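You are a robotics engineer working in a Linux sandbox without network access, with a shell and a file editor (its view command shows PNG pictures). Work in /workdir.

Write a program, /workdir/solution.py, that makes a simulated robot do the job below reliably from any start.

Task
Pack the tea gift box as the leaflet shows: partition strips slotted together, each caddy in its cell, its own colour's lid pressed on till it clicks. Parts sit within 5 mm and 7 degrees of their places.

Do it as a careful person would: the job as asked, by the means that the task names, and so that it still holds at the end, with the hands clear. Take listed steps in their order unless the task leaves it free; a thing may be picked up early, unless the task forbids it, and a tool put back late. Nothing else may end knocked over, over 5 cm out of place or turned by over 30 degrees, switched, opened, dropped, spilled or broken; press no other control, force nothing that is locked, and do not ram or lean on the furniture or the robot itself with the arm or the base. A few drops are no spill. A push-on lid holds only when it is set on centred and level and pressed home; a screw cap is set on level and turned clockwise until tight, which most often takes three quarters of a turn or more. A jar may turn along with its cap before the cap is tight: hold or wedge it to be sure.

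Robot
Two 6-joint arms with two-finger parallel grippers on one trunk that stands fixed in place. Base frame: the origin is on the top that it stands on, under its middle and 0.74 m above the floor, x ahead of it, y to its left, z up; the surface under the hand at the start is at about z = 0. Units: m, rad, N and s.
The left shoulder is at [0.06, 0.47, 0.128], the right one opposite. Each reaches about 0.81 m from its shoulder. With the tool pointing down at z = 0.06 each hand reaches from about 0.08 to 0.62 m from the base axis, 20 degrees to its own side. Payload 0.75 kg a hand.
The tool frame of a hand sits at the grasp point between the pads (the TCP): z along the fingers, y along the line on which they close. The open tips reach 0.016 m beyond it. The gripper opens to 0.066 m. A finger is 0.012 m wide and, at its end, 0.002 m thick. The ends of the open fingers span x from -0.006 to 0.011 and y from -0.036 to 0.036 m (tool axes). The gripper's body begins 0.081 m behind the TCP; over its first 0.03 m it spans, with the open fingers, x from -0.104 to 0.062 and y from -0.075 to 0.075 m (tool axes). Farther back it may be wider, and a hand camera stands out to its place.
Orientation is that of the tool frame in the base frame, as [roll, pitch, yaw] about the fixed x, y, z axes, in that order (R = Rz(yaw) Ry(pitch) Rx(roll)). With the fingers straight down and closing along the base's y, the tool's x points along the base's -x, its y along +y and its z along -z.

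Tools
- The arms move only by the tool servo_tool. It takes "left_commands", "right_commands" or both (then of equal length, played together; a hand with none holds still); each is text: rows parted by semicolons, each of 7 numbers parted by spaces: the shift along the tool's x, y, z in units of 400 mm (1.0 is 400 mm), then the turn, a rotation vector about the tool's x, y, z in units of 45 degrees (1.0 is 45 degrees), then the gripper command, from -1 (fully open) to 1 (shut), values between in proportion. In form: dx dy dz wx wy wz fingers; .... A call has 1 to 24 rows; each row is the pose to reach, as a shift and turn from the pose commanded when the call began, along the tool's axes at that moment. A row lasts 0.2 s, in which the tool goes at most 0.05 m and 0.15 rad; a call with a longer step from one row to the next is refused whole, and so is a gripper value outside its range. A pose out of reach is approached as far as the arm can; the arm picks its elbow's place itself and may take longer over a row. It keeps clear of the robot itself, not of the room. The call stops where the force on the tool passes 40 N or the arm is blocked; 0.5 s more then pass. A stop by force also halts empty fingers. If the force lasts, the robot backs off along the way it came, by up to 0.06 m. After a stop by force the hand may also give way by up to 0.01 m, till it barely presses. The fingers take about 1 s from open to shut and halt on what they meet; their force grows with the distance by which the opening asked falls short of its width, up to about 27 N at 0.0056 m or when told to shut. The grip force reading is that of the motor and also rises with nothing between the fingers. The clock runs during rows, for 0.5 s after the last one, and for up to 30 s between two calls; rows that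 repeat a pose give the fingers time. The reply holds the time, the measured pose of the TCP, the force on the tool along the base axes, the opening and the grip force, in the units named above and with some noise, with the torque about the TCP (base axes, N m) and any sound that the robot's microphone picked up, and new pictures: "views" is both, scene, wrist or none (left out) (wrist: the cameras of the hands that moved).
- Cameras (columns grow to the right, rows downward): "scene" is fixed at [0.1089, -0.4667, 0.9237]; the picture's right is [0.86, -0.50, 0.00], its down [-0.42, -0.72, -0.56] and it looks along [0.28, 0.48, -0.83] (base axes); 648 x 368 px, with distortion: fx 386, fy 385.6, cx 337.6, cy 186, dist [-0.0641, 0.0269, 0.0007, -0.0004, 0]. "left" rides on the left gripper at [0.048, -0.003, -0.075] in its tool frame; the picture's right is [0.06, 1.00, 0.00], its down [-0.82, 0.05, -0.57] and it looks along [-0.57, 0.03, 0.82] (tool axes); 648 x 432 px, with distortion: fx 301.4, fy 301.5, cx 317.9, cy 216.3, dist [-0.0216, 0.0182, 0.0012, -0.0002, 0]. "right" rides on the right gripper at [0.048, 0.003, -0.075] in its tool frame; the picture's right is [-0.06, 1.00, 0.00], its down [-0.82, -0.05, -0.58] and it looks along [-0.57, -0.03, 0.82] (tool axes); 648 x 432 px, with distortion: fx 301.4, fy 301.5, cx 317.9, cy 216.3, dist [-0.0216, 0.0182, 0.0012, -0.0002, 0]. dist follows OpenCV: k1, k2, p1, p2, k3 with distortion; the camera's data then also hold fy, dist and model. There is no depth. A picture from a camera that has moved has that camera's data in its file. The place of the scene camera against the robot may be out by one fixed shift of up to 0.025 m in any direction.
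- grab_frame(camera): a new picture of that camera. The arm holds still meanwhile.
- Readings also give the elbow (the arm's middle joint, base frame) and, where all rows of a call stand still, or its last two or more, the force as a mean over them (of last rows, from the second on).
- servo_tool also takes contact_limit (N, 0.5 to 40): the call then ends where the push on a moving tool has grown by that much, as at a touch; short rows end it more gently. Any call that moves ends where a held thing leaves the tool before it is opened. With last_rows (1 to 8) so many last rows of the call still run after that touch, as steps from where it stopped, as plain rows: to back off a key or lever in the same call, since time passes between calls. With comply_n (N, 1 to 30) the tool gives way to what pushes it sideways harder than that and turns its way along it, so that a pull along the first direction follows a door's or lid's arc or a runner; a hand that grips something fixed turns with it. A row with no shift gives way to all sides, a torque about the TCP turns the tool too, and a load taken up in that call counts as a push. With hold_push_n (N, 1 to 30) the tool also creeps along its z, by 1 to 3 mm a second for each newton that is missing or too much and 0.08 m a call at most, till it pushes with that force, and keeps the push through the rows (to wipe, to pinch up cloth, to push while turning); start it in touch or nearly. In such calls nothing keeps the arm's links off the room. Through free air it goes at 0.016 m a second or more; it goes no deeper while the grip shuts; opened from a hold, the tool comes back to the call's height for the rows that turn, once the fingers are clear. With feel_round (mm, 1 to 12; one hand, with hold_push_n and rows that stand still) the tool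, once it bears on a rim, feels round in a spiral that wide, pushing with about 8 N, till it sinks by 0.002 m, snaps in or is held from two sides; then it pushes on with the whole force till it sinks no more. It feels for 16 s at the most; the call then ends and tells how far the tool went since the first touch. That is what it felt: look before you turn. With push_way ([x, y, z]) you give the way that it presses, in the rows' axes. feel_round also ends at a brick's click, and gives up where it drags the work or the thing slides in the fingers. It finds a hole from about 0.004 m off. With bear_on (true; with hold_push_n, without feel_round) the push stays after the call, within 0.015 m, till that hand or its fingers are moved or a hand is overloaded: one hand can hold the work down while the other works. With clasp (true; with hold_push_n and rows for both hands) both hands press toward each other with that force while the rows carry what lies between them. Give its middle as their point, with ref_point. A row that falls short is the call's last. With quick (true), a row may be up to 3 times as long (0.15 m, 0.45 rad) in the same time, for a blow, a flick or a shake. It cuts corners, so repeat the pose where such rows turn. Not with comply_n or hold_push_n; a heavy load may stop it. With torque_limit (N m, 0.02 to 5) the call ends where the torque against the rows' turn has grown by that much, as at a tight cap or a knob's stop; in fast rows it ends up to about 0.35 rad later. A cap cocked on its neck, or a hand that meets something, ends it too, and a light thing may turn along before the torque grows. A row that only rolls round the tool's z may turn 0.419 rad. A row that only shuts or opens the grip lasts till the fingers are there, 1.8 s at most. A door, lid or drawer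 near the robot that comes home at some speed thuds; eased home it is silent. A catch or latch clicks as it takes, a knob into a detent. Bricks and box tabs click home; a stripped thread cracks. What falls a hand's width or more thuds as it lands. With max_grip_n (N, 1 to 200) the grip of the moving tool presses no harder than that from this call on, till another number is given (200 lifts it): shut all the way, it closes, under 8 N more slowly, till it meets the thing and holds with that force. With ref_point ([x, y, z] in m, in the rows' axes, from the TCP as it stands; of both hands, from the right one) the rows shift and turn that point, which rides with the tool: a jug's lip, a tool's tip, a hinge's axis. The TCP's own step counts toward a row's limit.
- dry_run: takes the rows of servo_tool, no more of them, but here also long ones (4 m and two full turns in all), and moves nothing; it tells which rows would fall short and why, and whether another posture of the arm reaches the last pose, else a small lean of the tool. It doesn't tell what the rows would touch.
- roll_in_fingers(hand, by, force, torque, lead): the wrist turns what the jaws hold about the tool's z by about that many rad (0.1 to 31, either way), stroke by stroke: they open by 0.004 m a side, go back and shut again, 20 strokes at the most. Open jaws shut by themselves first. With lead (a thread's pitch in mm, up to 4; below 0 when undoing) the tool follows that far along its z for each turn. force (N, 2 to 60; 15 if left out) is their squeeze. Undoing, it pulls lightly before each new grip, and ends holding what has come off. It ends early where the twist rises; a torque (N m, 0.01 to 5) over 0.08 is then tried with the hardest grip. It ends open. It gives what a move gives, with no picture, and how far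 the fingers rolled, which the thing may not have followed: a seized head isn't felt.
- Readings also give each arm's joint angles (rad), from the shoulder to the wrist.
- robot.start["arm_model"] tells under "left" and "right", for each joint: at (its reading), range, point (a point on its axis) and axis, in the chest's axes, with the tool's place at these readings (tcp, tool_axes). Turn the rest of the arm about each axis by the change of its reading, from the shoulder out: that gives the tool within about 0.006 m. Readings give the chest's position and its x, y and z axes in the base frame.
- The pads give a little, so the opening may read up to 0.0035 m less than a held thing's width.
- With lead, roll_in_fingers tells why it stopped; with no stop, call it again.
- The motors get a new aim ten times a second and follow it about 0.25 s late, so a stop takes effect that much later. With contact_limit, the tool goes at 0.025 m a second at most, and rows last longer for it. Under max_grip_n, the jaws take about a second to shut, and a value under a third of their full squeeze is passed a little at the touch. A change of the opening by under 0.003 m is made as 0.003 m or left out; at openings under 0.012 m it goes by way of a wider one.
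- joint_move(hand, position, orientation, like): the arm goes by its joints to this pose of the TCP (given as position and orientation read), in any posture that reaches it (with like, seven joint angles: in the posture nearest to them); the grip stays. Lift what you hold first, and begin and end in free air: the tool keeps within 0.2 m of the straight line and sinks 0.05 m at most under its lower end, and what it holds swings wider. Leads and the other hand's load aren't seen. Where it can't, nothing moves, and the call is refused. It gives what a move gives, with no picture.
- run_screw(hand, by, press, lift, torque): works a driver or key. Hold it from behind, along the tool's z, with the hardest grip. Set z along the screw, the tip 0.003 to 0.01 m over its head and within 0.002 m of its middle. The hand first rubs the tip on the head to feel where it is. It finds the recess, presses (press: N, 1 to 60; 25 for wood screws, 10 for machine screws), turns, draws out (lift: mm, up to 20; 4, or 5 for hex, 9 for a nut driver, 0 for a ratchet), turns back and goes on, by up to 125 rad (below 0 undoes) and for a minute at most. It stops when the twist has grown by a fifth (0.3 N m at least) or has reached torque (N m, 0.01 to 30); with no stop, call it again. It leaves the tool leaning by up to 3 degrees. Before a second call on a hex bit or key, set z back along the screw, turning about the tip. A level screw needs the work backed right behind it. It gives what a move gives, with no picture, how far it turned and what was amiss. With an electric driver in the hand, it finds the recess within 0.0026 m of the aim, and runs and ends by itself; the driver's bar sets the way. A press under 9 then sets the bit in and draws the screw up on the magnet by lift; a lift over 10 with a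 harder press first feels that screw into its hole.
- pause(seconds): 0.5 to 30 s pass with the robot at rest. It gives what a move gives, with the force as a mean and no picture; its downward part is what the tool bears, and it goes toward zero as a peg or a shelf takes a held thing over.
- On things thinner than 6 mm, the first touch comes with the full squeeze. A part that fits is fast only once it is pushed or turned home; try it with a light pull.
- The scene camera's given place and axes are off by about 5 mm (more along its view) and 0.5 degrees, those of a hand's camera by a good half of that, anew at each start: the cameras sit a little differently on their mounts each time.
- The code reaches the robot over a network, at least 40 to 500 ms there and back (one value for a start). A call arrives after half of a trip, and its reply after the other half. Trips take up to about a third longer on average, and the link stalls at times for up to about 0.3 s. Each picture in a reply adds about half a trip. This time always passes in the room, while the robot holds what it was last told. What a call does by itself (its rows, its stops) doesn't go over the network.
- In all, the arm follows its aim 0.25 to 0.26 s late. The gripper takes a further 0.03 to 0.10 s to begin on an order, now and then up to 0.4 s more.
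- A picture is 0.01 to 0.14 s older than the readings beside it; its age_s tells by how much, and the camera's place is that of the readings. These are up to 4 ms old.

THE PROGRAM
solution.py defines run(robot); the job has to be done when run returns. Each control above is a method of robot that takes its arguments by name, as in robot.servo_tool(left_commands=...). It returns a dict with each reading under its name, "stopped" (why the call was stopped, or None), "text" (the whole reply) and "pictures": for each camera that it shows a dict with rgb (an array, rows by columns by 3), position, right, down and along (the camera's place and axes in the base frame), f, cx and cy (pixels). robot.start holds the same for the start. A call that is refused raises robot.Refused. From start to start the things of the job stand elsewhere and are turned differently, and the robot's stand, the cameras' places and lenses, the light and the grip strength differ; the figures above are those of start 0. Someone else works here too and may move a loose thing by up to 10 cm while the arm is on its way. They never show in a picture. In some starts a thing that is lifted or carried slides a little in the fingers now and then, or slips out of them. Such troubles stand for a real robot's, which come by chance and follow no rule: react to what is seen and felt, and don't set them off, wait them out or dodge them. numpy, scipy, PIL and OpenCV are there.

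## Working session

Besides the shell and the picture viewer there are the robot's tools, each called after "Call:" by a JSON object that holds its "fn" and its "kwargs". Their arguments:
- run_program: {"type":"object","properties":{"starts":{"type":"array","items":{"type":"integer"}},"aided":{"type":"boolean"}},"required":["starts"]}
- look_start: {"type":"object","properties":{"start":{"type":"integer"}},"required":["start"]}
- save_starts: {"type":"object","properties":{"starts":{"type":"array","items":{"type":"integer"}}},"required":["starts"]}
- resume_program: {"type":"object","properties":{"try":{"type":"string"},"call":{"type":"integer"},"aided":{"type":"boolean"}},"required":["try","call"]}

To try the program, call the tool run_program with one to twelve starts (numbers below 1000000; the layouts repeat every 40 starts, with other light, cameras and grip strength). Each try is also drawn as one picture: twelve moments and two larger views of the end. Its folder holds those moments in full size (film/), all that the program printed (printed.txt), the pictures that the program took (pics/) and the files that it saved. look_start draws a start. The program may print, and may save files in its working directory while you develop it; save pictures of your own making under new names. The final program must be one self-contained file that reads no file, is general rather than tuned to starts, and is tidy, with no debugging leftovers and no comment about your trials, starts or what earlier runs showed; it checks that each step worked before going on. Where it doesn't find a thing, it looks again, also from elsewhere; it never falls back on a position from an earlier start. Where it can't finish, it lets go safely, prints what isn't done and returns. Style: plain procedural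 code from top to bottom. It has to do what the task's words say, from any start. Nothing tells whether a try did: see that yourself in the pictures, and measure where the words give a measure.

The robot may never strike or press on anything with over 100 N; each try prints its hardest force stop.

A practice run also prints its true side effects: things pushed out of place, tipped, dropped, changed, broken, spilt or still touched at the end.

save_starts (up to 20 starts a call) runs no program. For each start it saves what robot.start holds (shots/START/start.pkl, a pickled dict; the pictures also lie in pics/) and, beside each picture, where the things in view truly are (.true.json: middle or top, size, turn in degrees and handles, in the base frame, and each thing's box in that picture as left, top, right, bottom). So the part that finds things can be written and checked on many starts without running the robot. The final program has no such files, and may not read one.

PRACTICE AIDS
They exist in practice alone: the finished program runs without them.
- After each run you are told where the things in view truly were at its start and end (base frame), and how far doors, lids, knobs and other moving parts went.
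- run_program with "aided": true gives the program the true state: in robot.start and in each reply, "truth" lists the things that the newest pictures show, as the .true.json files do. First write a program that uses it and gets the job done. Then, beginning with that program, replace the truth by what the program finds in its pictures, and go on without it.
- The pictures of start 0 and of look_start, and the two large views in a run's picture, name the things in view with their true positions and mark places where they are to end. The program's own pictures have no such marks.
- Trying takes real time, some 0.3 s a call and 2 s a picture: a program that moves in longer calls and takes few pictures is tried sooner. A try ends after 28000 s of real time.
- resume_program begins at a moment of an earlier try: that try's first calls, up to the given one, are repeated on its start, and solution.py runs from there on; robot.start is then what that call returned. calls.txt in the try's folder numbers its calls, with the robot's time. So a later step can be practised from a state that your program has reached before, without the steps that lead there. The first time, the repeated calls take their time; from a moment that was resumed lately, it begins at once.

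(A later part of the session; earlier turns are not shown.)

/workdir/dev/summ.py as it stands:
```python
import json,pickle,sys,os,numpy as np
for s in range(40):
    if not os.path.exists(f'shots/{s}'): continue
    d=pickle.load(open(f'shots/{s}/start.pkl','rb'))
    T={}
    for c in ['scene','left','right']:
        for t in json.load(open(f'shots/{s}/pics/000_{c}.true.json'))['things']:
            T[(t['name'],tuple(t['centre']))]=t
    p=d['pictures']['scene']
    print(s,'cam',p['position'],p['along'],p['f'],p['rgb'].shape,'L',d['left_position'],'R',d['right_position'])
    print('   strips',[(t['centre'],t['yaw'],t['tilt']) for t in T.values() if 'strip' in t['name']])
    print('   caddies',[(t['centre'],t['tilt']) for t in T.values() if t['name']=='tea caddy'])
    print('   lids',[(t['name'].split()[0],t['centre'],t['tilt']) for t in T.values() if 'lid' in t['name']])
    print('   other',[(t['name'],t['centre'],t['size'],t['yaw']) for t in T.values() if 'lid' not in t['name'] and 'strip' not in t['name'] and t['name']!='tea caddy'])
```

```bash
cd /workdir; python3 dev/summ.py | grep -v other | tail -80 | grep -v lids | cut -c1-330; cat > dev/mont.py <<'E'
import cv2,sys,numpy as np
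def mont(files,cols,out,scale=1.0,labels=None):
    ims=[cv2.imread(f) if isinstance(f,str) else f for f in files]
    ims=[cv2.resize(i,None,fx=scale,fy=scale,interpolation=cv2.INTER_AREA if scale<1 else cv2.INTER_CUBIC) for i in ims]
    h=max(i.shape[0] for i in ims);w=max(i.shape[1] for i in ims)
    rows=(len(ims)+cols-1)//cols
    M=np.zeros((rows*h,cols*w,3),np.uint8)
    for k,i in enumerate(ims):
        i=i.copy()
        if labels: cv2.putText(i,str(labels[k]),(4,16),0,0.55,(0,255,255),2)
        M[k//cols*h:k//cols*h+i.shape[0],k%cols*w:k%cols*w+i.shape[1]]=i
    cv2.imwrite(out,M)
if __name__=='__main__':
    mont(sys.argv[4:],int(sys.argv[2]),sys.argv[1],float(sys.argv[3]),[f.split('/')[-1][:-4] for f in sys.argv[4:]])
E
python3 -c "
import sys;sys.path.insert(0,'dev')
from mont import *
mont([f'shots/{s}/pics/000_scene.png' for s in range(12)],3,'tmp/m1.png',1.0,list(range(12)))
"
```

```text
20 cam [-0.5208 -0.7143  0.8597] [ 0.5948  0.5523 -0.5841] 486.3 (368, 648, 3) L [0.342, 0.2396, 0.2232] R [0.3453, -0.0722, 0.2221]
   strips [([0.447, 0.0, 0.031], -90.0, 0), ([0.184, 0.0, 0.031], -90.0, 0), ([0.222, 0.0, 0.031], -90.0, 0), ([0.26, 0.0, 0.031], -90.0, 0)]
   caddies [([0.322, 0.246, 0.043], 0), ([0.145, 0.209, 0.039], 13), ([0.375, 0.355, 0.043], 0), ([0.449, 0.178, 0.043], 0), ([0.282, 0.434, 0.023], 90), ([0.332, 0.177, 0.043], 0), ([0.203, 0.334, 0.043], 0), ([0.242, 0.246, 0.043], 0)]
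21 cam [-0.4697  1.4632  1.4511] [ 0.3745 -0.6836 -0.6265] 486.3 (368, 648, 3) L [0.3312, 0.1211, 0.2224] R [0.3623, -0.206, 0.2232]
   strips [([0.497, -0.05, 0.031], -90.0, 0), ([0.234, -0.05, 0.031], -90.0, 0), ([0.272, -0.05, 0.031], -90.0, 0), ([0.31, -0.05, 0.031], -90.0, 0)]
   caddies [([0.378, 0.305, 0.043], 0), ([0.177, 0.118, 0.035], 0), ([0.484, 0.287, 0.043], 0), ([0.473, 0.108, 0.043], 0), ([0.452, 0.196, 0.043], 0), ([0.372, 0.12, 0.043], 0), ([0.27, 0.289, 0.043], 0), ([0.18, 0.227, 0.035], 0)]
22 cam [-0.4487 -1.4685  1.4901] [ 0.3764  0.6708 -0.6391] 486.3 (368, 648, 3) L [0.32, 0.1489, 0.2573] R [0.3675, -0.1973, 0.2233]
   strips [([0.497, -0.05, 0.031], -90.0, 0), ([0.234, -0.05, 0.031], -90.0, 0), ([0.272, -0.05, 0.031], -90.0, 0), ([0.31, -0.05, 0.031], -90.0, 0)]
   caddies [([0.362, 0.233, 0.043], 0), ([0.438, 0.382, 0.035], 0), ([0.463, 0.304, 0.043], 0), ([0.452, 0.12, 0.043], 0), ([0.547, 0.237, 0.039], 14), ([0.372, 0.12, 0.043], 0), ([0.193, 0.333, 0.038], 12), ([0.162, 0.229, 0.023], 90)]
23 cam [-0.3148 -0.7765  0.911 ] [ 0.5122  0.5457 -0.6632] 486.3 (368, 648, 3) L [0.3199, 0.1507, 0.2728] R [0.3285, -0.1287, 0.254]
   strips [([0.497, -0.05, 0.031], -90.0, 0), ([0.234, -0.05, 0.031], -90.0, 0), ([0.272, -0.05, 0.031], -90.0, 0), ([0.31, -0.05, 0.031], -90.0, 0)]
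   caddies [([0.41, 0.196, 0.043], 0), ([0.181, 0.128, 0.035], 0), ([0.405, 0.393, 0.023], 90), ([0.491, 0.12, 0.043], 0), ([0.476, 0.273, 0.043], 0), ([0.372, 0.12, 0.043], 0), ([0.251, 0.211, 0.043], 0), ([0.196, 0.293, 0.039], 14)]
24 cam [-0.1636  0.4534  0.7944] [ 0.4917 -0.4581 -0.7405] 440.6 (368, 648, 3) L [0.3656, 0.2004, 0.223] R [0.3134, -0.162, 0.2494]
   strips [([0.497, -0.05, 0.031], -90.0, 0), ([0.234, -0.05, 0.031], -90.0, 0), ([0.272, -0.05, 0.031], -90.0, 0), ([0.31, -0.05, 0.031], -90.0, 0)]
   caddies [([0.408, 0.267, 0.043], 0), ([0.26, 0.13, 0.043], 0), ([0.433, 0.384, 0.023], 90), ([0.444, 0.134, 0.043], 0), ([0.497, 0.207, 0.043], 0), ([0.372, 0.12, 0.043], 0), ([0.271, 0.379, 0.023], 90), ([0.223, 0.257, 0.043], 0)]
25 cam [ 0.0287 -0.4928  0.8776] [ 0.3093  0.5001 -0.8089] 410.4 (368, 648, 3) L [0.3144, 0.1614, 0.2857] R [0.3148, -0.1597, 0.2229]
   strips [([0.497, -0.05, 0.031], -90.0, 0), ([0.234, -0.05, 0.031], -90.0, 0), ([0.272, -0.05, 0.031], -90.0, 0), ([0.31, -0.05, 0.031], -90.0, 0)]
   caddies [([0.305, 0.373, 0.023], 90), ([0.101, 0.095, 0.035], 0), ([0.507, 0.269, 0.043], 0), ([0.452, 0.12, 0.043], 0), ([0.421, 0.215, 0.043], 0), ([0.374, 0.142, 0.043], 0), ([0.232, 0.295, 0.043], 0), ([0.245, 0.208, 0.043], 0)]
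26 cam [-0.3307  0.7706  1.4277] [ 0.381  -0.4508 -0.8072] 486.3 (368, 648, 3) L [0.3164, 0.1563, 0.2616] R [0.3182, -0.1521, 0.2229]
   strips [([0.497, -0.05, 0.031], -90.0, 0), ([0.234, -0.05, 0.031], -90.0, 0), ([0.272, -0.05, 0.031], -90.0, 0), ([0.31, -0.05, 0.031], -90.0, 0)]
   caddies [([0.372, 0.196, 0.043], 0), ([0.143, 0.12, 0.035], 0), ([0.398, 0.318, 0.043], 0), ([0.481, 0.11, 0.043], 0), ([0.469, 0.3, 0.043], 0), ([0.372, 0.12, 0.043], 0), ([0.267, 0.209, 0.043], 0), ([0.197, 0.31, 0.039], 14)]
27 cam [-0.2399 -0.9414  1.4291] [ 0.306   0.5541 -0.7742] 486.3 (368, 648, 3) L [0.3173, 0.1536, 0.223] R [0.3363, -0.1063, 0.2223]
   strips [([0.447, 0.0, 0.031], -90.0, 0), ([0.184, 0.0, 0.031], -90.0, 0), ([0.222, 0.0, 0.031], -90.0, 0), ([0.26, 0.0, 0.031], -90.0, 0)]
   caddies [([0.322, 0.246, 0.043], 0), ([0.235, 0.135, 0.043], 0), ([0.325, 0.399, 0.039], 14), ([0.437, 0.157, 0.043], 0), ([0.458, 0.268, 0.043], 0), ([0.322, 0.17, 0.043], 0), ([0.22, 0.266, 0.043], 0), ([0.108, 0.271, 0.035], 0)]
28 cam [0.0886 0.1589 1.0367] [ 0.2629 -0.0504 -0.9635] 486.3 (368, 648, 3) L [0.2876, 0.2052, 0.283] R [0.3502, -0.044, 0.2212]
   strips [([0.497, 0.05, 0.031], -90.0, 0), ([0.234, 0.05, 0.031], -90.0, 0), ([0.272, 0.05, 0.031], -90.0, 0), ([0.31, 0.05, 0.031], -90.0, 0)]
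   caddies [([0.434, 0.45, 0.039], 14), ([0.149, 0.211, 0.035], 0), ([0.344, 0.451, 0.039], 13), ([0.494, 0.201, 0.043], 0), ([0.509, 0.363, 0.043], 0), ([0.343, 0.228, 0.043], 0), ([0.148, 0.298, 0.023], 90), ([0.292, 0.296, 0.043], 0)]
29 cam [-0.2979  1.0511  1.2733] [ 0.3727 -0.6021 -0.7061] 486.3 (368, 648, 3) L [0.3294, 0.1282, 0.2706] R [0.3314, -0.1212, 0.2227]
   strips [([0.497, -0.05, 0.031], -90.0, 0), ([0.234, -0.05, 0.031], -90.0, 0), ([0.272, -0.05, 0.031], -90.0, 0), ([0.31, -0.05, 0.031], -90.0, 0)]
   caddies [([0.441, 0.23, 0.043], 0), ([0.226, 0.089, 0.043], 0), ([0.437, 0.31, 0.043], 0), ([0.492, 0.113, 0.043], 0), ([0.525, 0.249, 0.043], 0), ([0.372, 0.12, 0.043], 0), ([0.176, 0.214, 0.035], 0), ([0.288, 0.373, 0.035], 0)]
30 cam [-0.0895 -0.7985  1.0647] [ 0.3497  0.5751 -0.7395] 481.6 (368, 648, 3) L [0.3275, 0.1299, 0.2227] R [0.3199, -0.1476, 0.2229]
   strips [([0.497, -0.05, 0.031], -90.0, 0), ([0.234, -0.05, 0.031], -90.0, 0), ([0.272, -0.05, 0.031], -90.0, 0), ([0.31, -0.05, 0.031], -90.0, 0)]
   caddies [([0.372, 0.196, 0.043], 0), ([0.3, 0.085, 0.043], 0), ([0.385, 0.315, 0.043], 0), ([0.452, 0.12, 0.043], 0), ([0.476, 0.301, 0.043], 0), ([0.372, 0.12, 0.043], 0), ([0.239, 0.356, 0.035], 0), ([0.265, 0.215, 0.043], 0)]
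31 cam [ 0.0464 -0.5002  0.8909] [ 0.3378  0.4869 -0.8055] 395.9 (368, 648, 3) L [0.3224, 0.1428, 0.2229] R [0.3187, -0.1512, 0.2228]
   strips [([0.497, -0.05, 0.031], -90.0, 0), ([0.234, -0.05, 0.031], -90.0, 0), ([0.272, -0.05, 0.031], -90.0, 0), ([0.31, -0.05, 0.031], -90.0, 0)]
   caddies [([0.521, 0.215, 0.043], 0), ([0.225, 0.111, 0.043], 0), ([0.417, 0.28, 0.043], 0), ([0.452, 0.12, 0.043], 0), ([0.452, 0.196, 0.043], 0), ([0.372, 0.12, 0.043], 0), ([0.289, 0.311, 0.043], 0), ([0.177, 0.281, 0.023], 90)]
32 cam [0.0892 0.4659 0.8437] [ 0.282  -0.4873 -0.8264] 449.1 (368, 648, 3) L [0.3242, 0.1391, 0.2231] R [0.3319, -0.1209, 0.2229]
   strips [([0.497, -0.05, 0.031], -90.0, 0), ([0.234, -0.05, 0.031], -90.0, 0), ([0.272, -0.05, 0.031], -90.0, 0), ([0.31, -0.05, 0.031], -90.0, 0)]
   caddies [([0.458, 0.295, 0.043], 0), ([0.277, 0.085, 0.043], 0), ([0.375, 0.321, 0.043], 0), ([0.478, 0.126, 0.043], 0), ([0.486, 0.208, 0.043], 0), ([0.372, 0.12, 0.043], 0), ([0.228, 0.208, 0.043], 0)]
33 cam [-0.085  -0.6702  1.1776] [ 0.3286  0.4782 -0.8144] 485.8 (368, 648, 3) L [0.3173, 0.1536, 0.2232] R [0.365, -0.2006, 0.2228]
   strips [([0.497, -0.05, 0.031], -90.0, 0), ([0.234, -0.05, 0.031], -90.0, 0), ([0.272, -0.05, 0.031], -90.0, 0), ([0.31, -0.05, 0.031], -90.0, 0)]
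   caddies [([0.372, 0.196, 0.043], 0), ([0.178, 0.157, 0.035], 0), ([0.376, 0.294, 0.043], 0), ([0.477, 0.104, 0.043], 0), ([0.472, 0.275, 0.043], 0), ([0.372, 0.12, 0.043], 0), ([0.114, 0.241, 0.035], 0), ([0.29, 0.321, 0.043], 0)]
34 cam [-0.2047  1.1286  1.2842] [ 0.3018 -0.6426 -0.7043] 486.3 (368, 648, 3) L [0.3216, 0.1458, 0.262] R [0.3177, -0.1528, 0.2231]
   strips [([0.497, -0.05, 0.031], -90.0, 0), ([0.234, -0.05, 0.031], -90.0, 0), ([0.272, -0.05, 0.031], -90.0, 0), ([0.31, -0.05, 0.031], -90.0, 0)]
   caddies [([0.45, 0.283, 0.043], 0), ([0.164, 0.106, 0.023], 90), ([0.474, 0.205, 0.043], 0), ([0.49, 0.116, 0.043], 0), ([0.346, 0.381, 0.023], 90), ([0.372, 0.12, 0.043], 0), ([0.254, 0.308, 0.043], 0), ([0.167, 0.206, 0.023], 90)]
35 cam [ 0.1414 -0.7969  0.6033] [ 0.2374  0.7767 -0.5834] 366.3 (368, 648, 3) L [0.3297, 0.1256, 0.2629] R [0.3163, -0.1577, 0.2232]
   strips [([0.497, -0.05, 0.031], -90.0, 0), ([0.234, -0.05, 0.031], -90.0, 0), ([0.272, -0.05, 0.031], -90.0, 0), ([0.31, -0.05, 0.031], -90.0, 0)]
   caddies [([0.372, 0.196, 0.043], 0), ([0.226, 0.091, 0.043], 0), ([0.423, 0.322, 0.043], 0), ([0.479, 0.127, 0.043], 0), ([0.526, 0.253, 0.043], 0), ([0.372, 0.12, 0.043], 0), ([0.171, 0.195, 0.023], 90), ([0.224, 0.279, 0.043], 0)]
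36 cam [-0.2036 -0.8961  1.4783] [ 0.2866  0.4935 -0.8212] 486.3 (368, 648, 3) L [0.3305, 0.1222, 0.2223] R [0.3326, -0.1168, 0.2225]
   strips [([0.497, -0.05, 0.031], -90.0, 0), ([0.234, -0.05, 0.031], -90.0, 0), ([0.272, -0.05, 0.031], -90.0, 0), ([0.31, -0.05, 0.031], -90.0, 0)]
   caddies [([0.325, 0.351, 0.039], 13), ([0.248, 0.139, 0.043], 0), ([0.418, 0.195, 0.043], 0), ([0.452, 0.12, 0.043], 0), ([0.339, 0.193, 0.043], 0), ([0.358, 0.11, 0.043], 0), ([0.235, 0.325, 0.043], 0), ([0.249, 0.24, 0.043], 0)]
37 cam [-0.4532 -1.6286  1.3395] [ 0.3812  0.732  -0.5646] 486.3 (368, 648, 3) L [0.3351, 0.1099, 0.2226] R [0.3211, -0.1443, 0.2229]
   strips [([0.497, -0.05, 0.031], -90.0, 0), ([0.234, -0.05, 0.031], -90.0, 0), ([0.272, -0.05, 0.031], -90.0, 0), ([0.31, -0.05, 0.031], -90.0, 0)]
   caddies [([0.394, 0.188, 0.043], 0), ([0.222, 0.102, 0.043], 0), ([0.458, 0.271, 0.043], 0), ([0.452, 0.12, 0.043], 0), ([0.576, 0.221, 0.023], 90), ([0.372, 0.12, 0.043], 0), ([0.277, 0.374, 0.023], 90), ([0.139, 0.198, 0.035], 0)]
38 cam [-0.2867 -0.7391  1.5389] [ 0.3832  0.404  -0.8306] 486.3 (368, 648, 3) L [0.328, 0.1292, 0.2227] R [0.3284, -0.1292, 0.2229]
   strips [([0.497, -0.05, 0.031], -90.0, 0), ([0.234, -0.05, 0.031], -90.0, 0), ([0.272, -0.05, 0.031], -90.0, 0), ([0.31, -0.05, 0.031], -90.0, 0)]
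   caddies [([0.45, 0.283, 0.043], 0), ([0.228, 0.091, 0.043], 0), ([0.375, 0.373, 0.023], 90), ([0.452, 0.12, 0.043], 0), ([0.52, 0.21, 0.043], 0), ([0.363, 0.151, 0.043], 0), ([0.22, 0.215, 0.043], 0), ([0.289, 0.281, 0.043], 0)]
39 cam [ 0.146  -0.8412  0.4651] [ 0.2438  0.8465 -0.4733] 448.2 (368, 648, 3) L [0.3414, 0.0877, 0.2224] R [0.3084, -0.1713, 0.2535]
   strips [([0.497, -0.05, 0.031], -90.0, 0), ([0.234, -0.05, 0.031], -90.0, 0), ([0.272, -0.05, 0.031], -90.0, 0), ([0.31, -0.05, 0.031], -90.0, 0)]
   caddies [([0.372, 0.196, 0.043], 0), ([0.231, 0.096, 0.043], 0), ([0.388, 0.313, 0.043], 0), ([0.452, 0.12, 0.043], 0), ([0.475, 0.209, 0.043], 0), ([0.372, 0.12, 0.043], 0), ([0.232, 0.302, 0.043], 0), ([0.19, 0.191, 0.035], 0)]
```

View /workdir/tmp/m1.png

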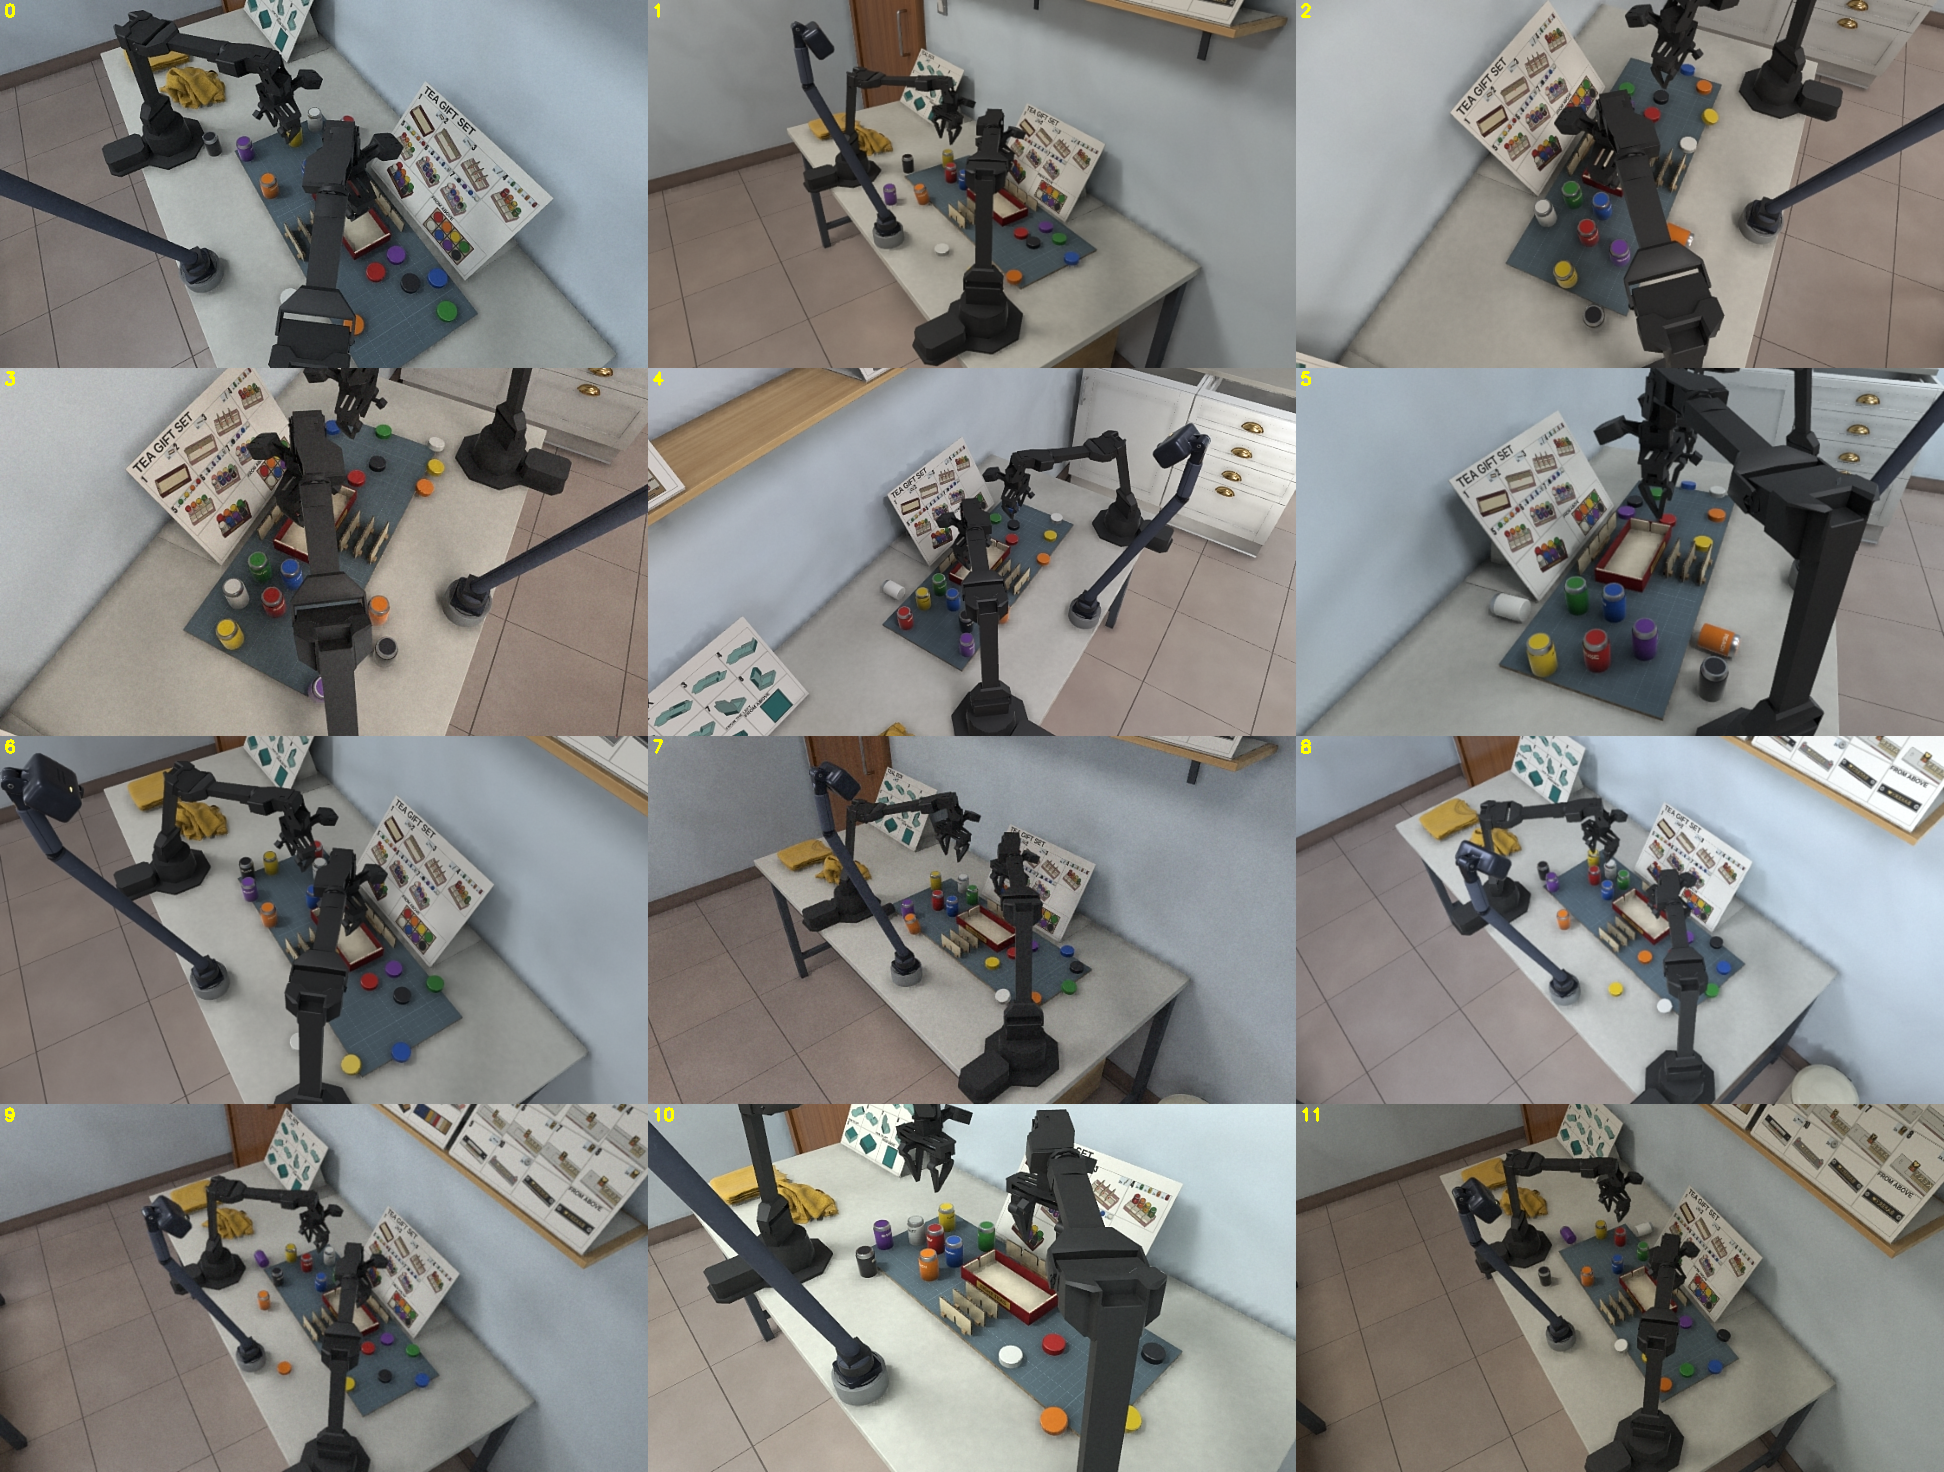

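```bash
cd /workdir; python3 -c "
import sys;sys.path.insert(0,'dev')
from mont import *
mont([f'shots/{s}/pics/000_{c}.png' for s in [0,4,5] for c in ['right','left']],2,'tmp/m1.png',1.4)
im=cv2.imread('shots/5/pics/000_scene.png');cv2.imwrite('tmp/a.png',cv2.resize(im[30:368,140:480],None,fx=4,fy=4,interpolation=cv2.INTER_CUBIC))
"
```

```text
(no output)
```

View /workdir/tmp/m1.png

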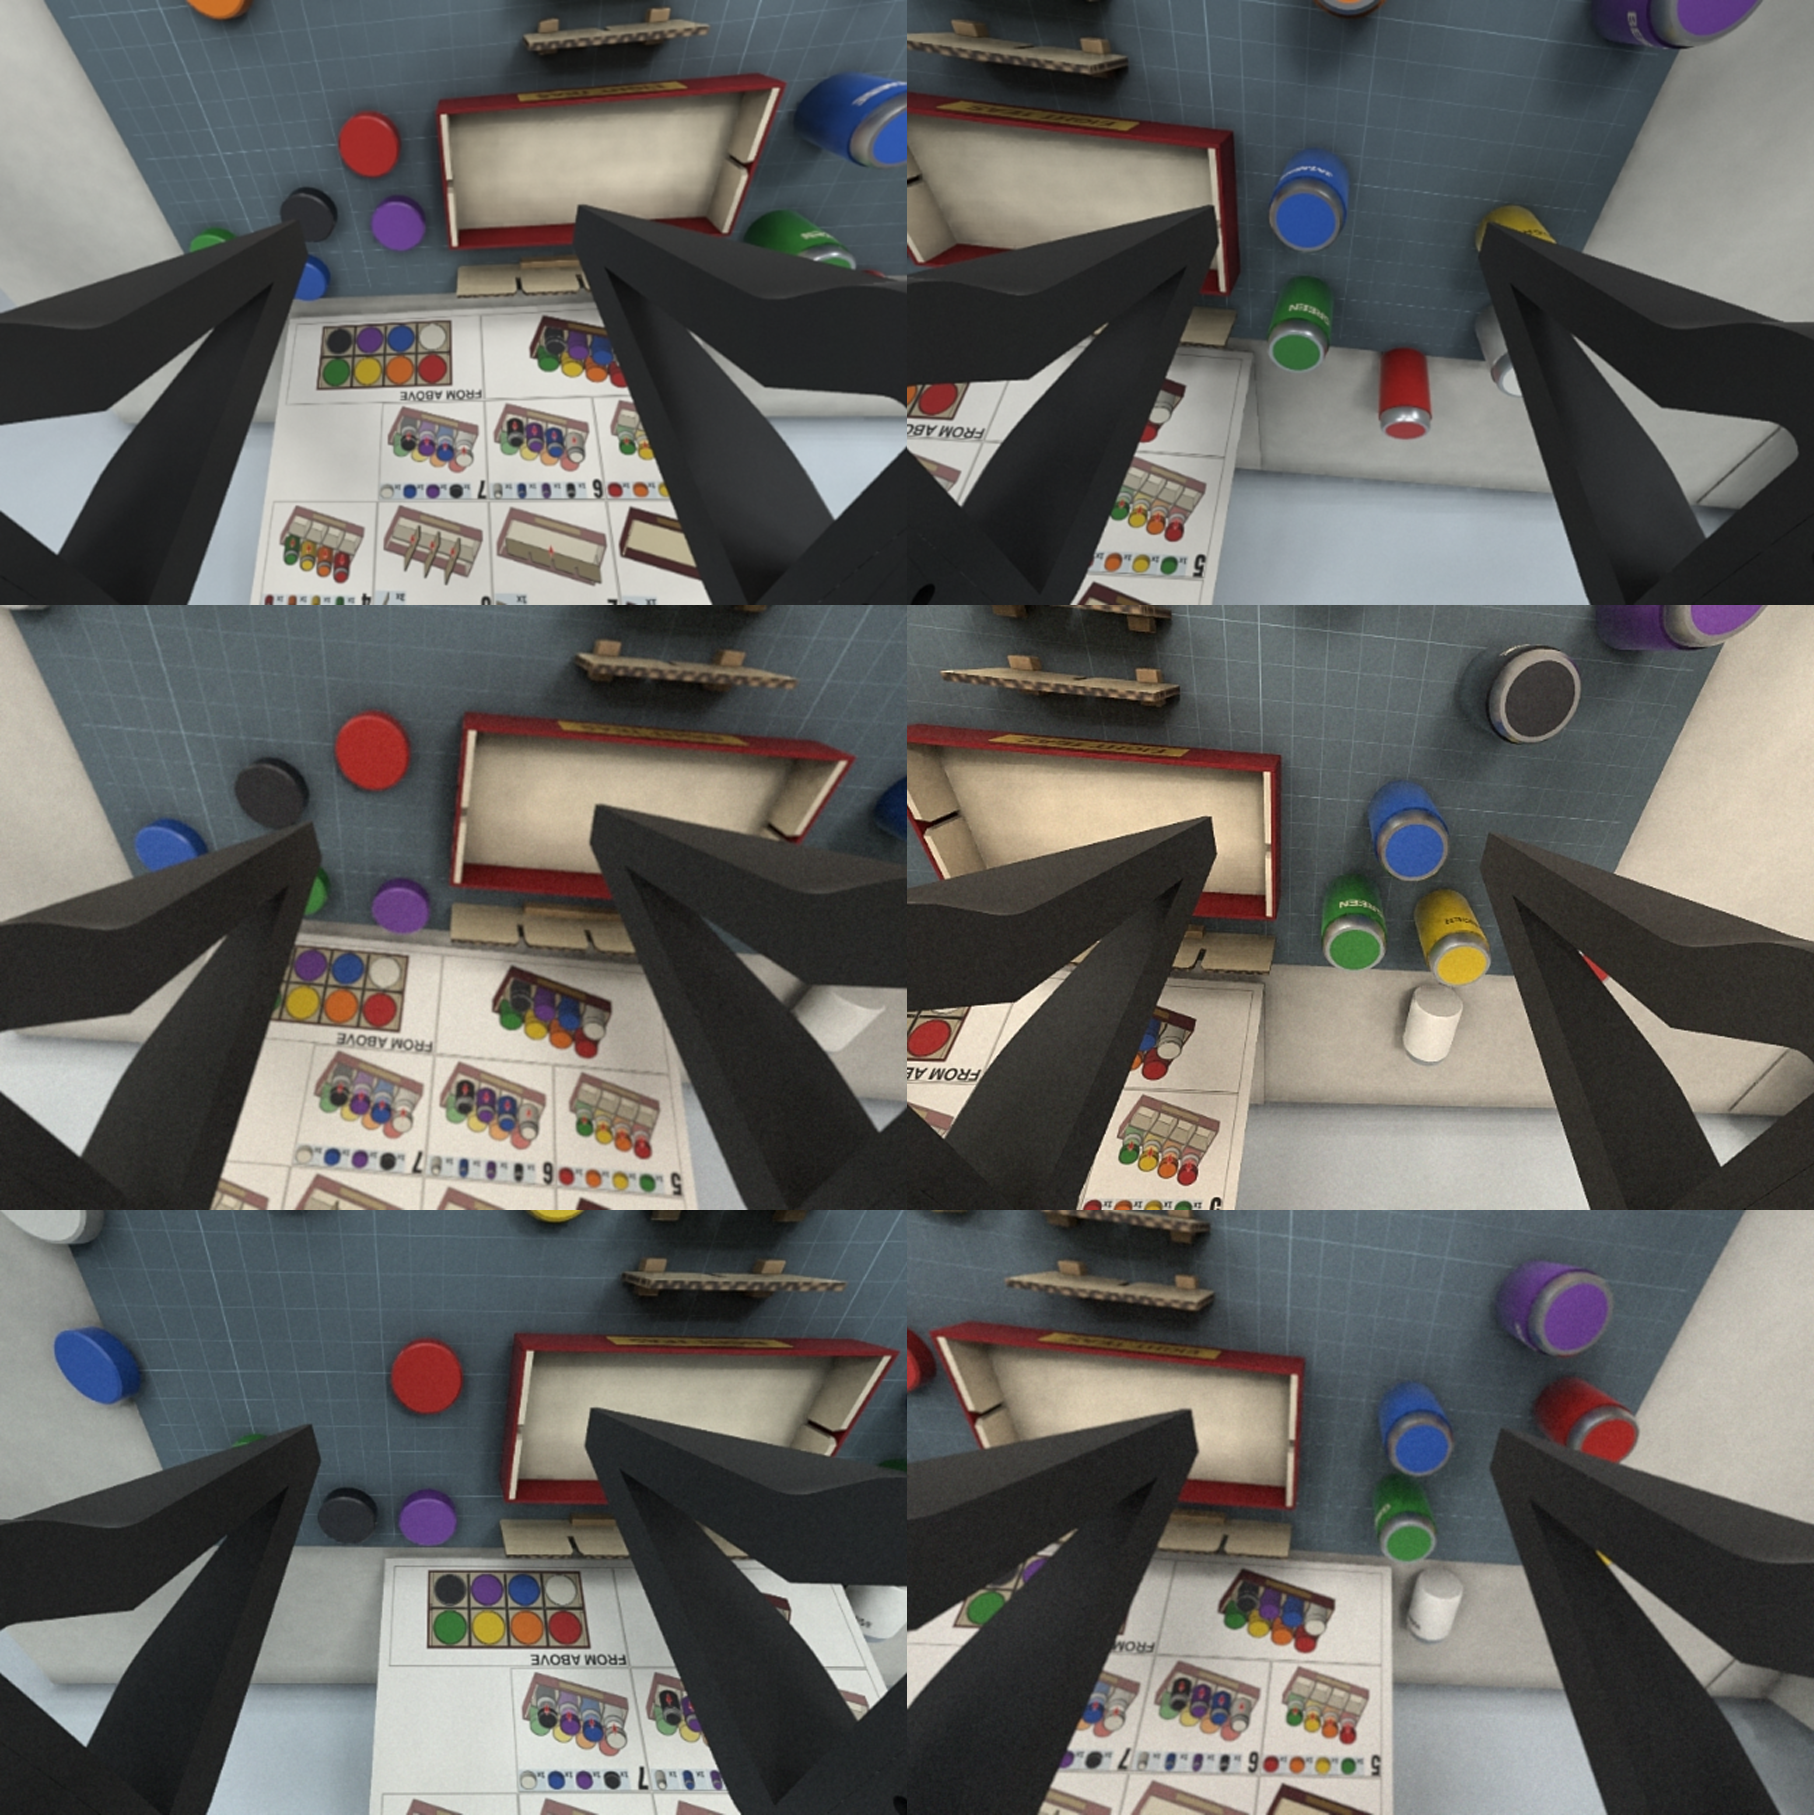

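View /workdir/tmp/a.png

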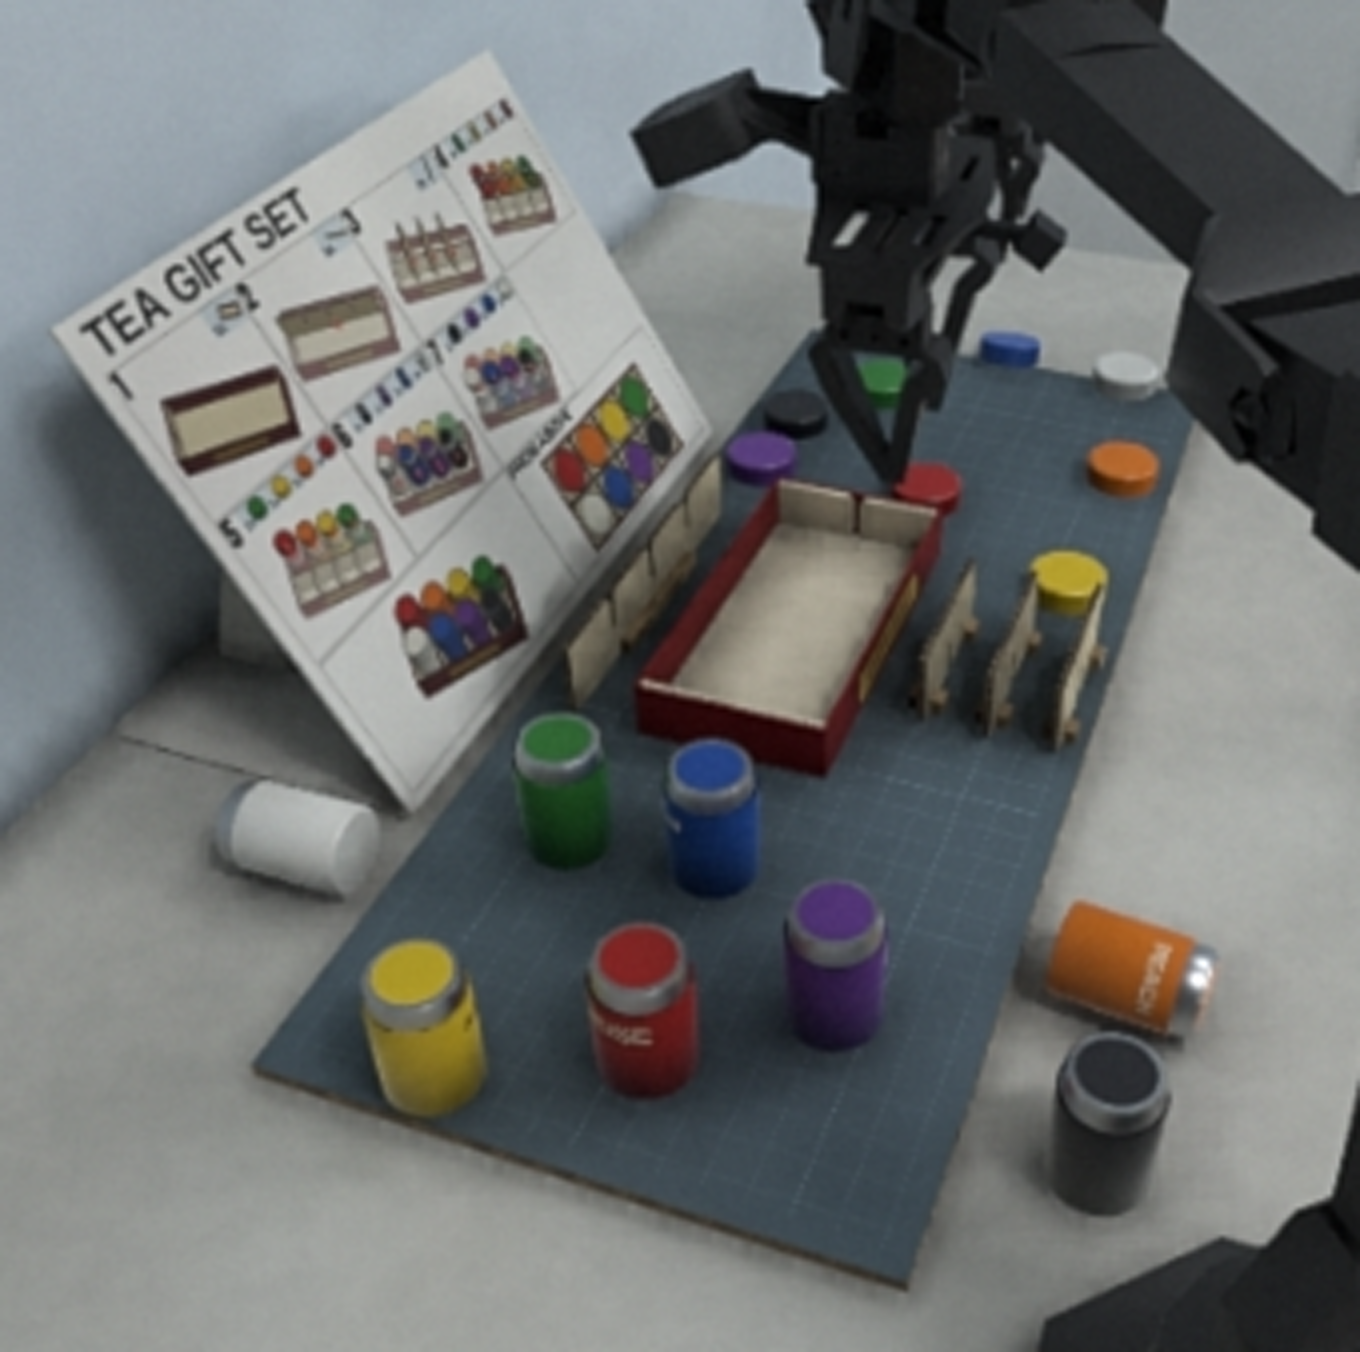

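```bash
cd /workdir; cat > solution.py <<'E'
import numpy as np, pickle, os, sys, time
from scipy.spatial.transform import Rotation as Ro
def pose(r,h):
    return np.array(r[h+'_position']), Ro.from_euler('xyz',r[h+'_orientation']).as_matrix()
def down(yaw=0,pitch=0,roll=0):
    return Ro.from_euler('z',yaw,degrees=True).as_matrix()@Ro.from_euler('y',pitch,degrees=True).as_matrix()@Ro.from_euler('x',roll,degrees=True).as_matrix()@np.diag([-1.,1,-1])
LOG=[]
def run(robot):
    print(os.getcwd(), os.listdir('.'), [k for k in dir(robot) if not k.startswith('_')])
    r=robot.start
    print(r.get('truth'))
    cmd={h:pose(r,h) for h in ('left','right')}
    def go(h,p,R,g=-1,views='wrist',hold=2):
        p0,R0=cmd[h]
        d=R0.T@(np.array(p)-p0); w=Ro.from_matrix(R0.T@R).as_rotvec()
        n=int(max(np.linalg.norm(d)/0.03,np.linalg.norm(w)/0.12,1)+1)
        rows=[]
        for k in list(range(1,n+1))+[n]*hold:
            s=k/n
            rows.append(' '.join('%.6f'%v for v in [*(d*s/0.4),*(w*s/(np.pi/4)),g]))
        r=robot.servo_tool(**{h+'_commands':';'.join(rows)},views=views)
        cmd[h]=(np.array(p),R)
        pm,Rm=pose(r,h)
        print(h,'t',r['time'],'err mm',np.round((pm-p)*1000,1),'deg',np.round(np.degrees(Ro.from_matrix(Rm@R.T).as_rotvec()),2),'F',r[h+'_contact_force'],r['stopped'])
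        LOG.append((h,np.array(p),R,r))
        return r
    r=go('right',[0.30,-0.35,0.25],down(0))
    print(r['text'])
    print({k:v for k,v in r.items() if k not in('text','pictures')})
    go('left',[0.42,-0.05,0.22],down(0,20))
    go('left',[0.36,-0.05,0.15],down(0,0))
    go('left',[0.45,-0.05,0.15],down(0,0))
    go('left',[0.45,-0.05,0.2],down(0,-20))
    go('left',[0.27,-0.05,0.12],down(0,0))
    go('left',[0.20,-0.05,0.12],down(0,0))
    go('left',[0.30,0.0,0.12],down(-90,0))
    go('left',[0.38,0.0,0.12],down(-90,0))
    go('left',[0.5,0.0,0.14],down(-90,0))
    go('left',[0.3,0.25,0.25],down(0,30))
    robot.grab_frame(camera='scene')
    pickle.dump(LOG,open('log.pkl','wb'))
E
```

```text
(no output)
```

Call:
{"fn": "run_program", "kwargs": {"starts": [0], "aided": true}}

```text
start 0: the program ran to its end; ended at 26 s after 12 calls; force stops 0; side effects: none; picture: runs/004_start0/film.png
truly, at the start (base frame, m): long partition strip middle [0.497, -0.05, 0.031], turned -90.0 degrees; short partition strip middle [0.234, -0.05, 0.031], turned -90.0 degrees; short partition strip middle [0.272, -0.05, 0.031], turned -90.0 degrees; short partition strip middle [0.31, -0.05, 0.031], turned -90.0 degrees; tea caddy middle [0.546, 0.212, 0.039], turned 67.0 degrees; tea caddy middle [0.25, 0.132, 0.043], turned 33.0 degrees; tea caddy middle [0.396, 0.265, 0.043], turned -111.0 degrees; tea caddy middle [0.474, 0.118, 0.043], turned -110.0 degrees; tea caddy middle [0.479, 0.288, 0.043], turned 65.0 degrees; tea caddy middle [0.372, 0.12, 0.043], turned -78.0 degrees; tea caddy middle [0.245, 0.289, 0.043], turned 71.0 degrees; tea caddy middle [0.166, 0.366, 0.035], turned 159.0 degrees; red caddy lid middle [0.372, -0.22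, 0.016], turned -90.0 degrees; orange caddy lid middle [0.257, -0.301, 0.016], turned 14.0 degrees; green caddy lid middle [0.462, -0.387, 0.016], turned -55.0 degrees; white caddy lid middle [0.16, -0.168, 0.008], turned 2.0 degrees
truly, at the end (base frame, m): long partition strip middle [0.497, -0.05, 0.031], turned -90.0 degrees; short partition strip middle [0.234, -0.05, 0.031], turned -90.0 degrees; short partition strip middle [0.272, -0.05, 0.031], turned -90.0 degrees; short partition strip middle [0.31, -0.05, 0.031], turned -90.0 degrees; tea caddy middle [0.546, 0.212, 0.039], turned 67.0 degrees; tea caddy middle [0.253, 0.134, 0.043], turned 36.0 degrees; tea caddy middle [0.396, 0.265, 0.043], turned -111.0 degrees; tea caddy middle [0.474, 0.118, 0.043], turned -110.0 degrees; tea caddy middle [0.479, 0.288, 0.043], turned 65.0 degrees; tea caddy middle [0.377, 0.19, 0.043], turned -73.0 degrees; tea caddy middle [0.245, 0.289, 0.043], turned 71.0 degrees; tea caddy middle [0.166, 0.366, 0.035], turned 159.0 degrees; red caddy lid middle [0.372, -0.22, 0.016], turned -90.0 degrees; orange caddy lid middle [0.257, -0.301, 0.016], turned 14.0 degrees; yellow caddy lid middle [0.23, -0.228, 0.016], turned 8.0 degrees; green caddy lid middle [0.462, -0.387, 0.016], turned -55.0 degrees
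: [-0.002, 0.08]}, {'name': 'tea caddy', 'centre': [0.25, 0.132, 0.043], 'size': [0.046, 0.046, 0.07], 'yaw': 33.0, 'tilt': 0, 'foot_top_z': [0.008, 0.078]}, {'name': 'tea caddy', 'centre': [0.396, 0.265, 0.043], 'size': [0.046, 0.046, 0.07], 'yaw': -111.0, 'tilt': 0, 'foot_top_z': [0.008, 0.078]}, {'name': 'tea caddy', 'centre': [0.474, 0.118, 0.043], 'size': [0.046, 0.046, 0.07], 'yaw': -110.0, 'tilt': 0, 'foot_top_z': [0.008, 0.078]}, {'name': 'tea caddy', 'centre': [0.479, 0.288, 0.043], 'size': [0.046, 0.046, 0.07], 'yaw': 65.0, 'tilt': 0, 'foot_top_z': [0.008, 0.078]}, {'name': 'tea caddy', 'centre': [0.372, 0.12, 0.043], 'size': [0.046, 0.046, 0.07], 'yaw': -78.0, 'tilt': 0, 'foot_top_z': [0.008, 0.078]}, {'name': 'tea caddy', 'centre': [0.245, 0.289, 0.043], 'size': [0.046, 0.046, 0.07], 'yaw': 71.0, 'tilt': 0, 'foot_top_z': [0.008, 0.078]}, {'name': 'tea caddy', 'centre': [0.166, 0.366, 0.035], 'size': [0.046, 0.046, 0.07], 'yaw': 159.0, 'tilt': 0, 'foot_top_z': [0.0, 0.07]}, {'name': 'red caddy lid', 'centre': [0.372, -0.22, 0.016], 'size': [0.047, 0.047, 0.016], 'yaw': -90.0, 'tilt': 0, 'foot_top_z': [0.008, 0.024]}, {'name': 'orange caddy lid', 'centre': [0.257, -0.301, 0.016], 'size': [0.047, 0.047, 0.016], 'yaw': 14.0, 'tilt': 0, 'foot_top_z': [0.008, 0.024]}, {'name': 'green caddy lid', 'centre': [0.462, -0.387, 0.016], 'size': [0.047, 0.047, 0.016], 'yaw': -55.0, 'tilt': 0, 'foot_top_z': [0.008, 0.024]}, {'name': 'white caddy lid', 'centre': [0.16, -0.168, 0.008], 'size': [0.047, 0.047, 0.016], 'yaw': 2.0, 'tilt': 0, 'foot_top_z': [0.0, 0.016]}]}
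left t 4.0 err mm [-56.2 109.9   4.1] deg [  0.14 -11.06  -0.66] F [-4.5, 5.1, -1.6] None
left t 6.0 err mm [-42.6 110.7 -18.2] deg [  1.18 -10.09  -0.5 ] F [6.6, -12.7, 0.2] None
left t 8.0 err mm [-43.3 112.4   9.7] deg [  0.3  -10.83  -0.17] F [-10.4, 14.0, -5.9] None
left t 9.7 err mm [-52.  106.1  -0.8] deg [  1.29 -10.03  -0.36] F [9.8, -16.7, 3.4] None
left t 12.2 err mm [-34.3 109.5 -29.3] deg [  1.03 -11.    -0.22] F [3.4, -11.4, 0.5] None
left t 14.0 err mm [-29.3 112.4 -45.1] deg [  1.25 -11.    -0.25] F [1.8, -11.7, -2.3] None
left t 17.9 err mm [-34.  111.3 -25.8] deg [  1.29 -10.52  -0.34] F [2.4, -6.5, -3.6] None
left t 19.7 err mm [-36.9 109.9  -2.9] deg [  0.16 -10.81  -0.18] F [-7.1, 10.5, -1.6] None
left t 21.8 err mm [-43.6 111.8  19. ] deg [  0.22 -10.63  -0.12] F [-12.4, 11.5, -4.9] None
left t 25.8 err mm [-55.7 108.3 -20. ] deg [ -0.23 -10.86  -0.41] F [7.9, -5.3, 2.6] None
```

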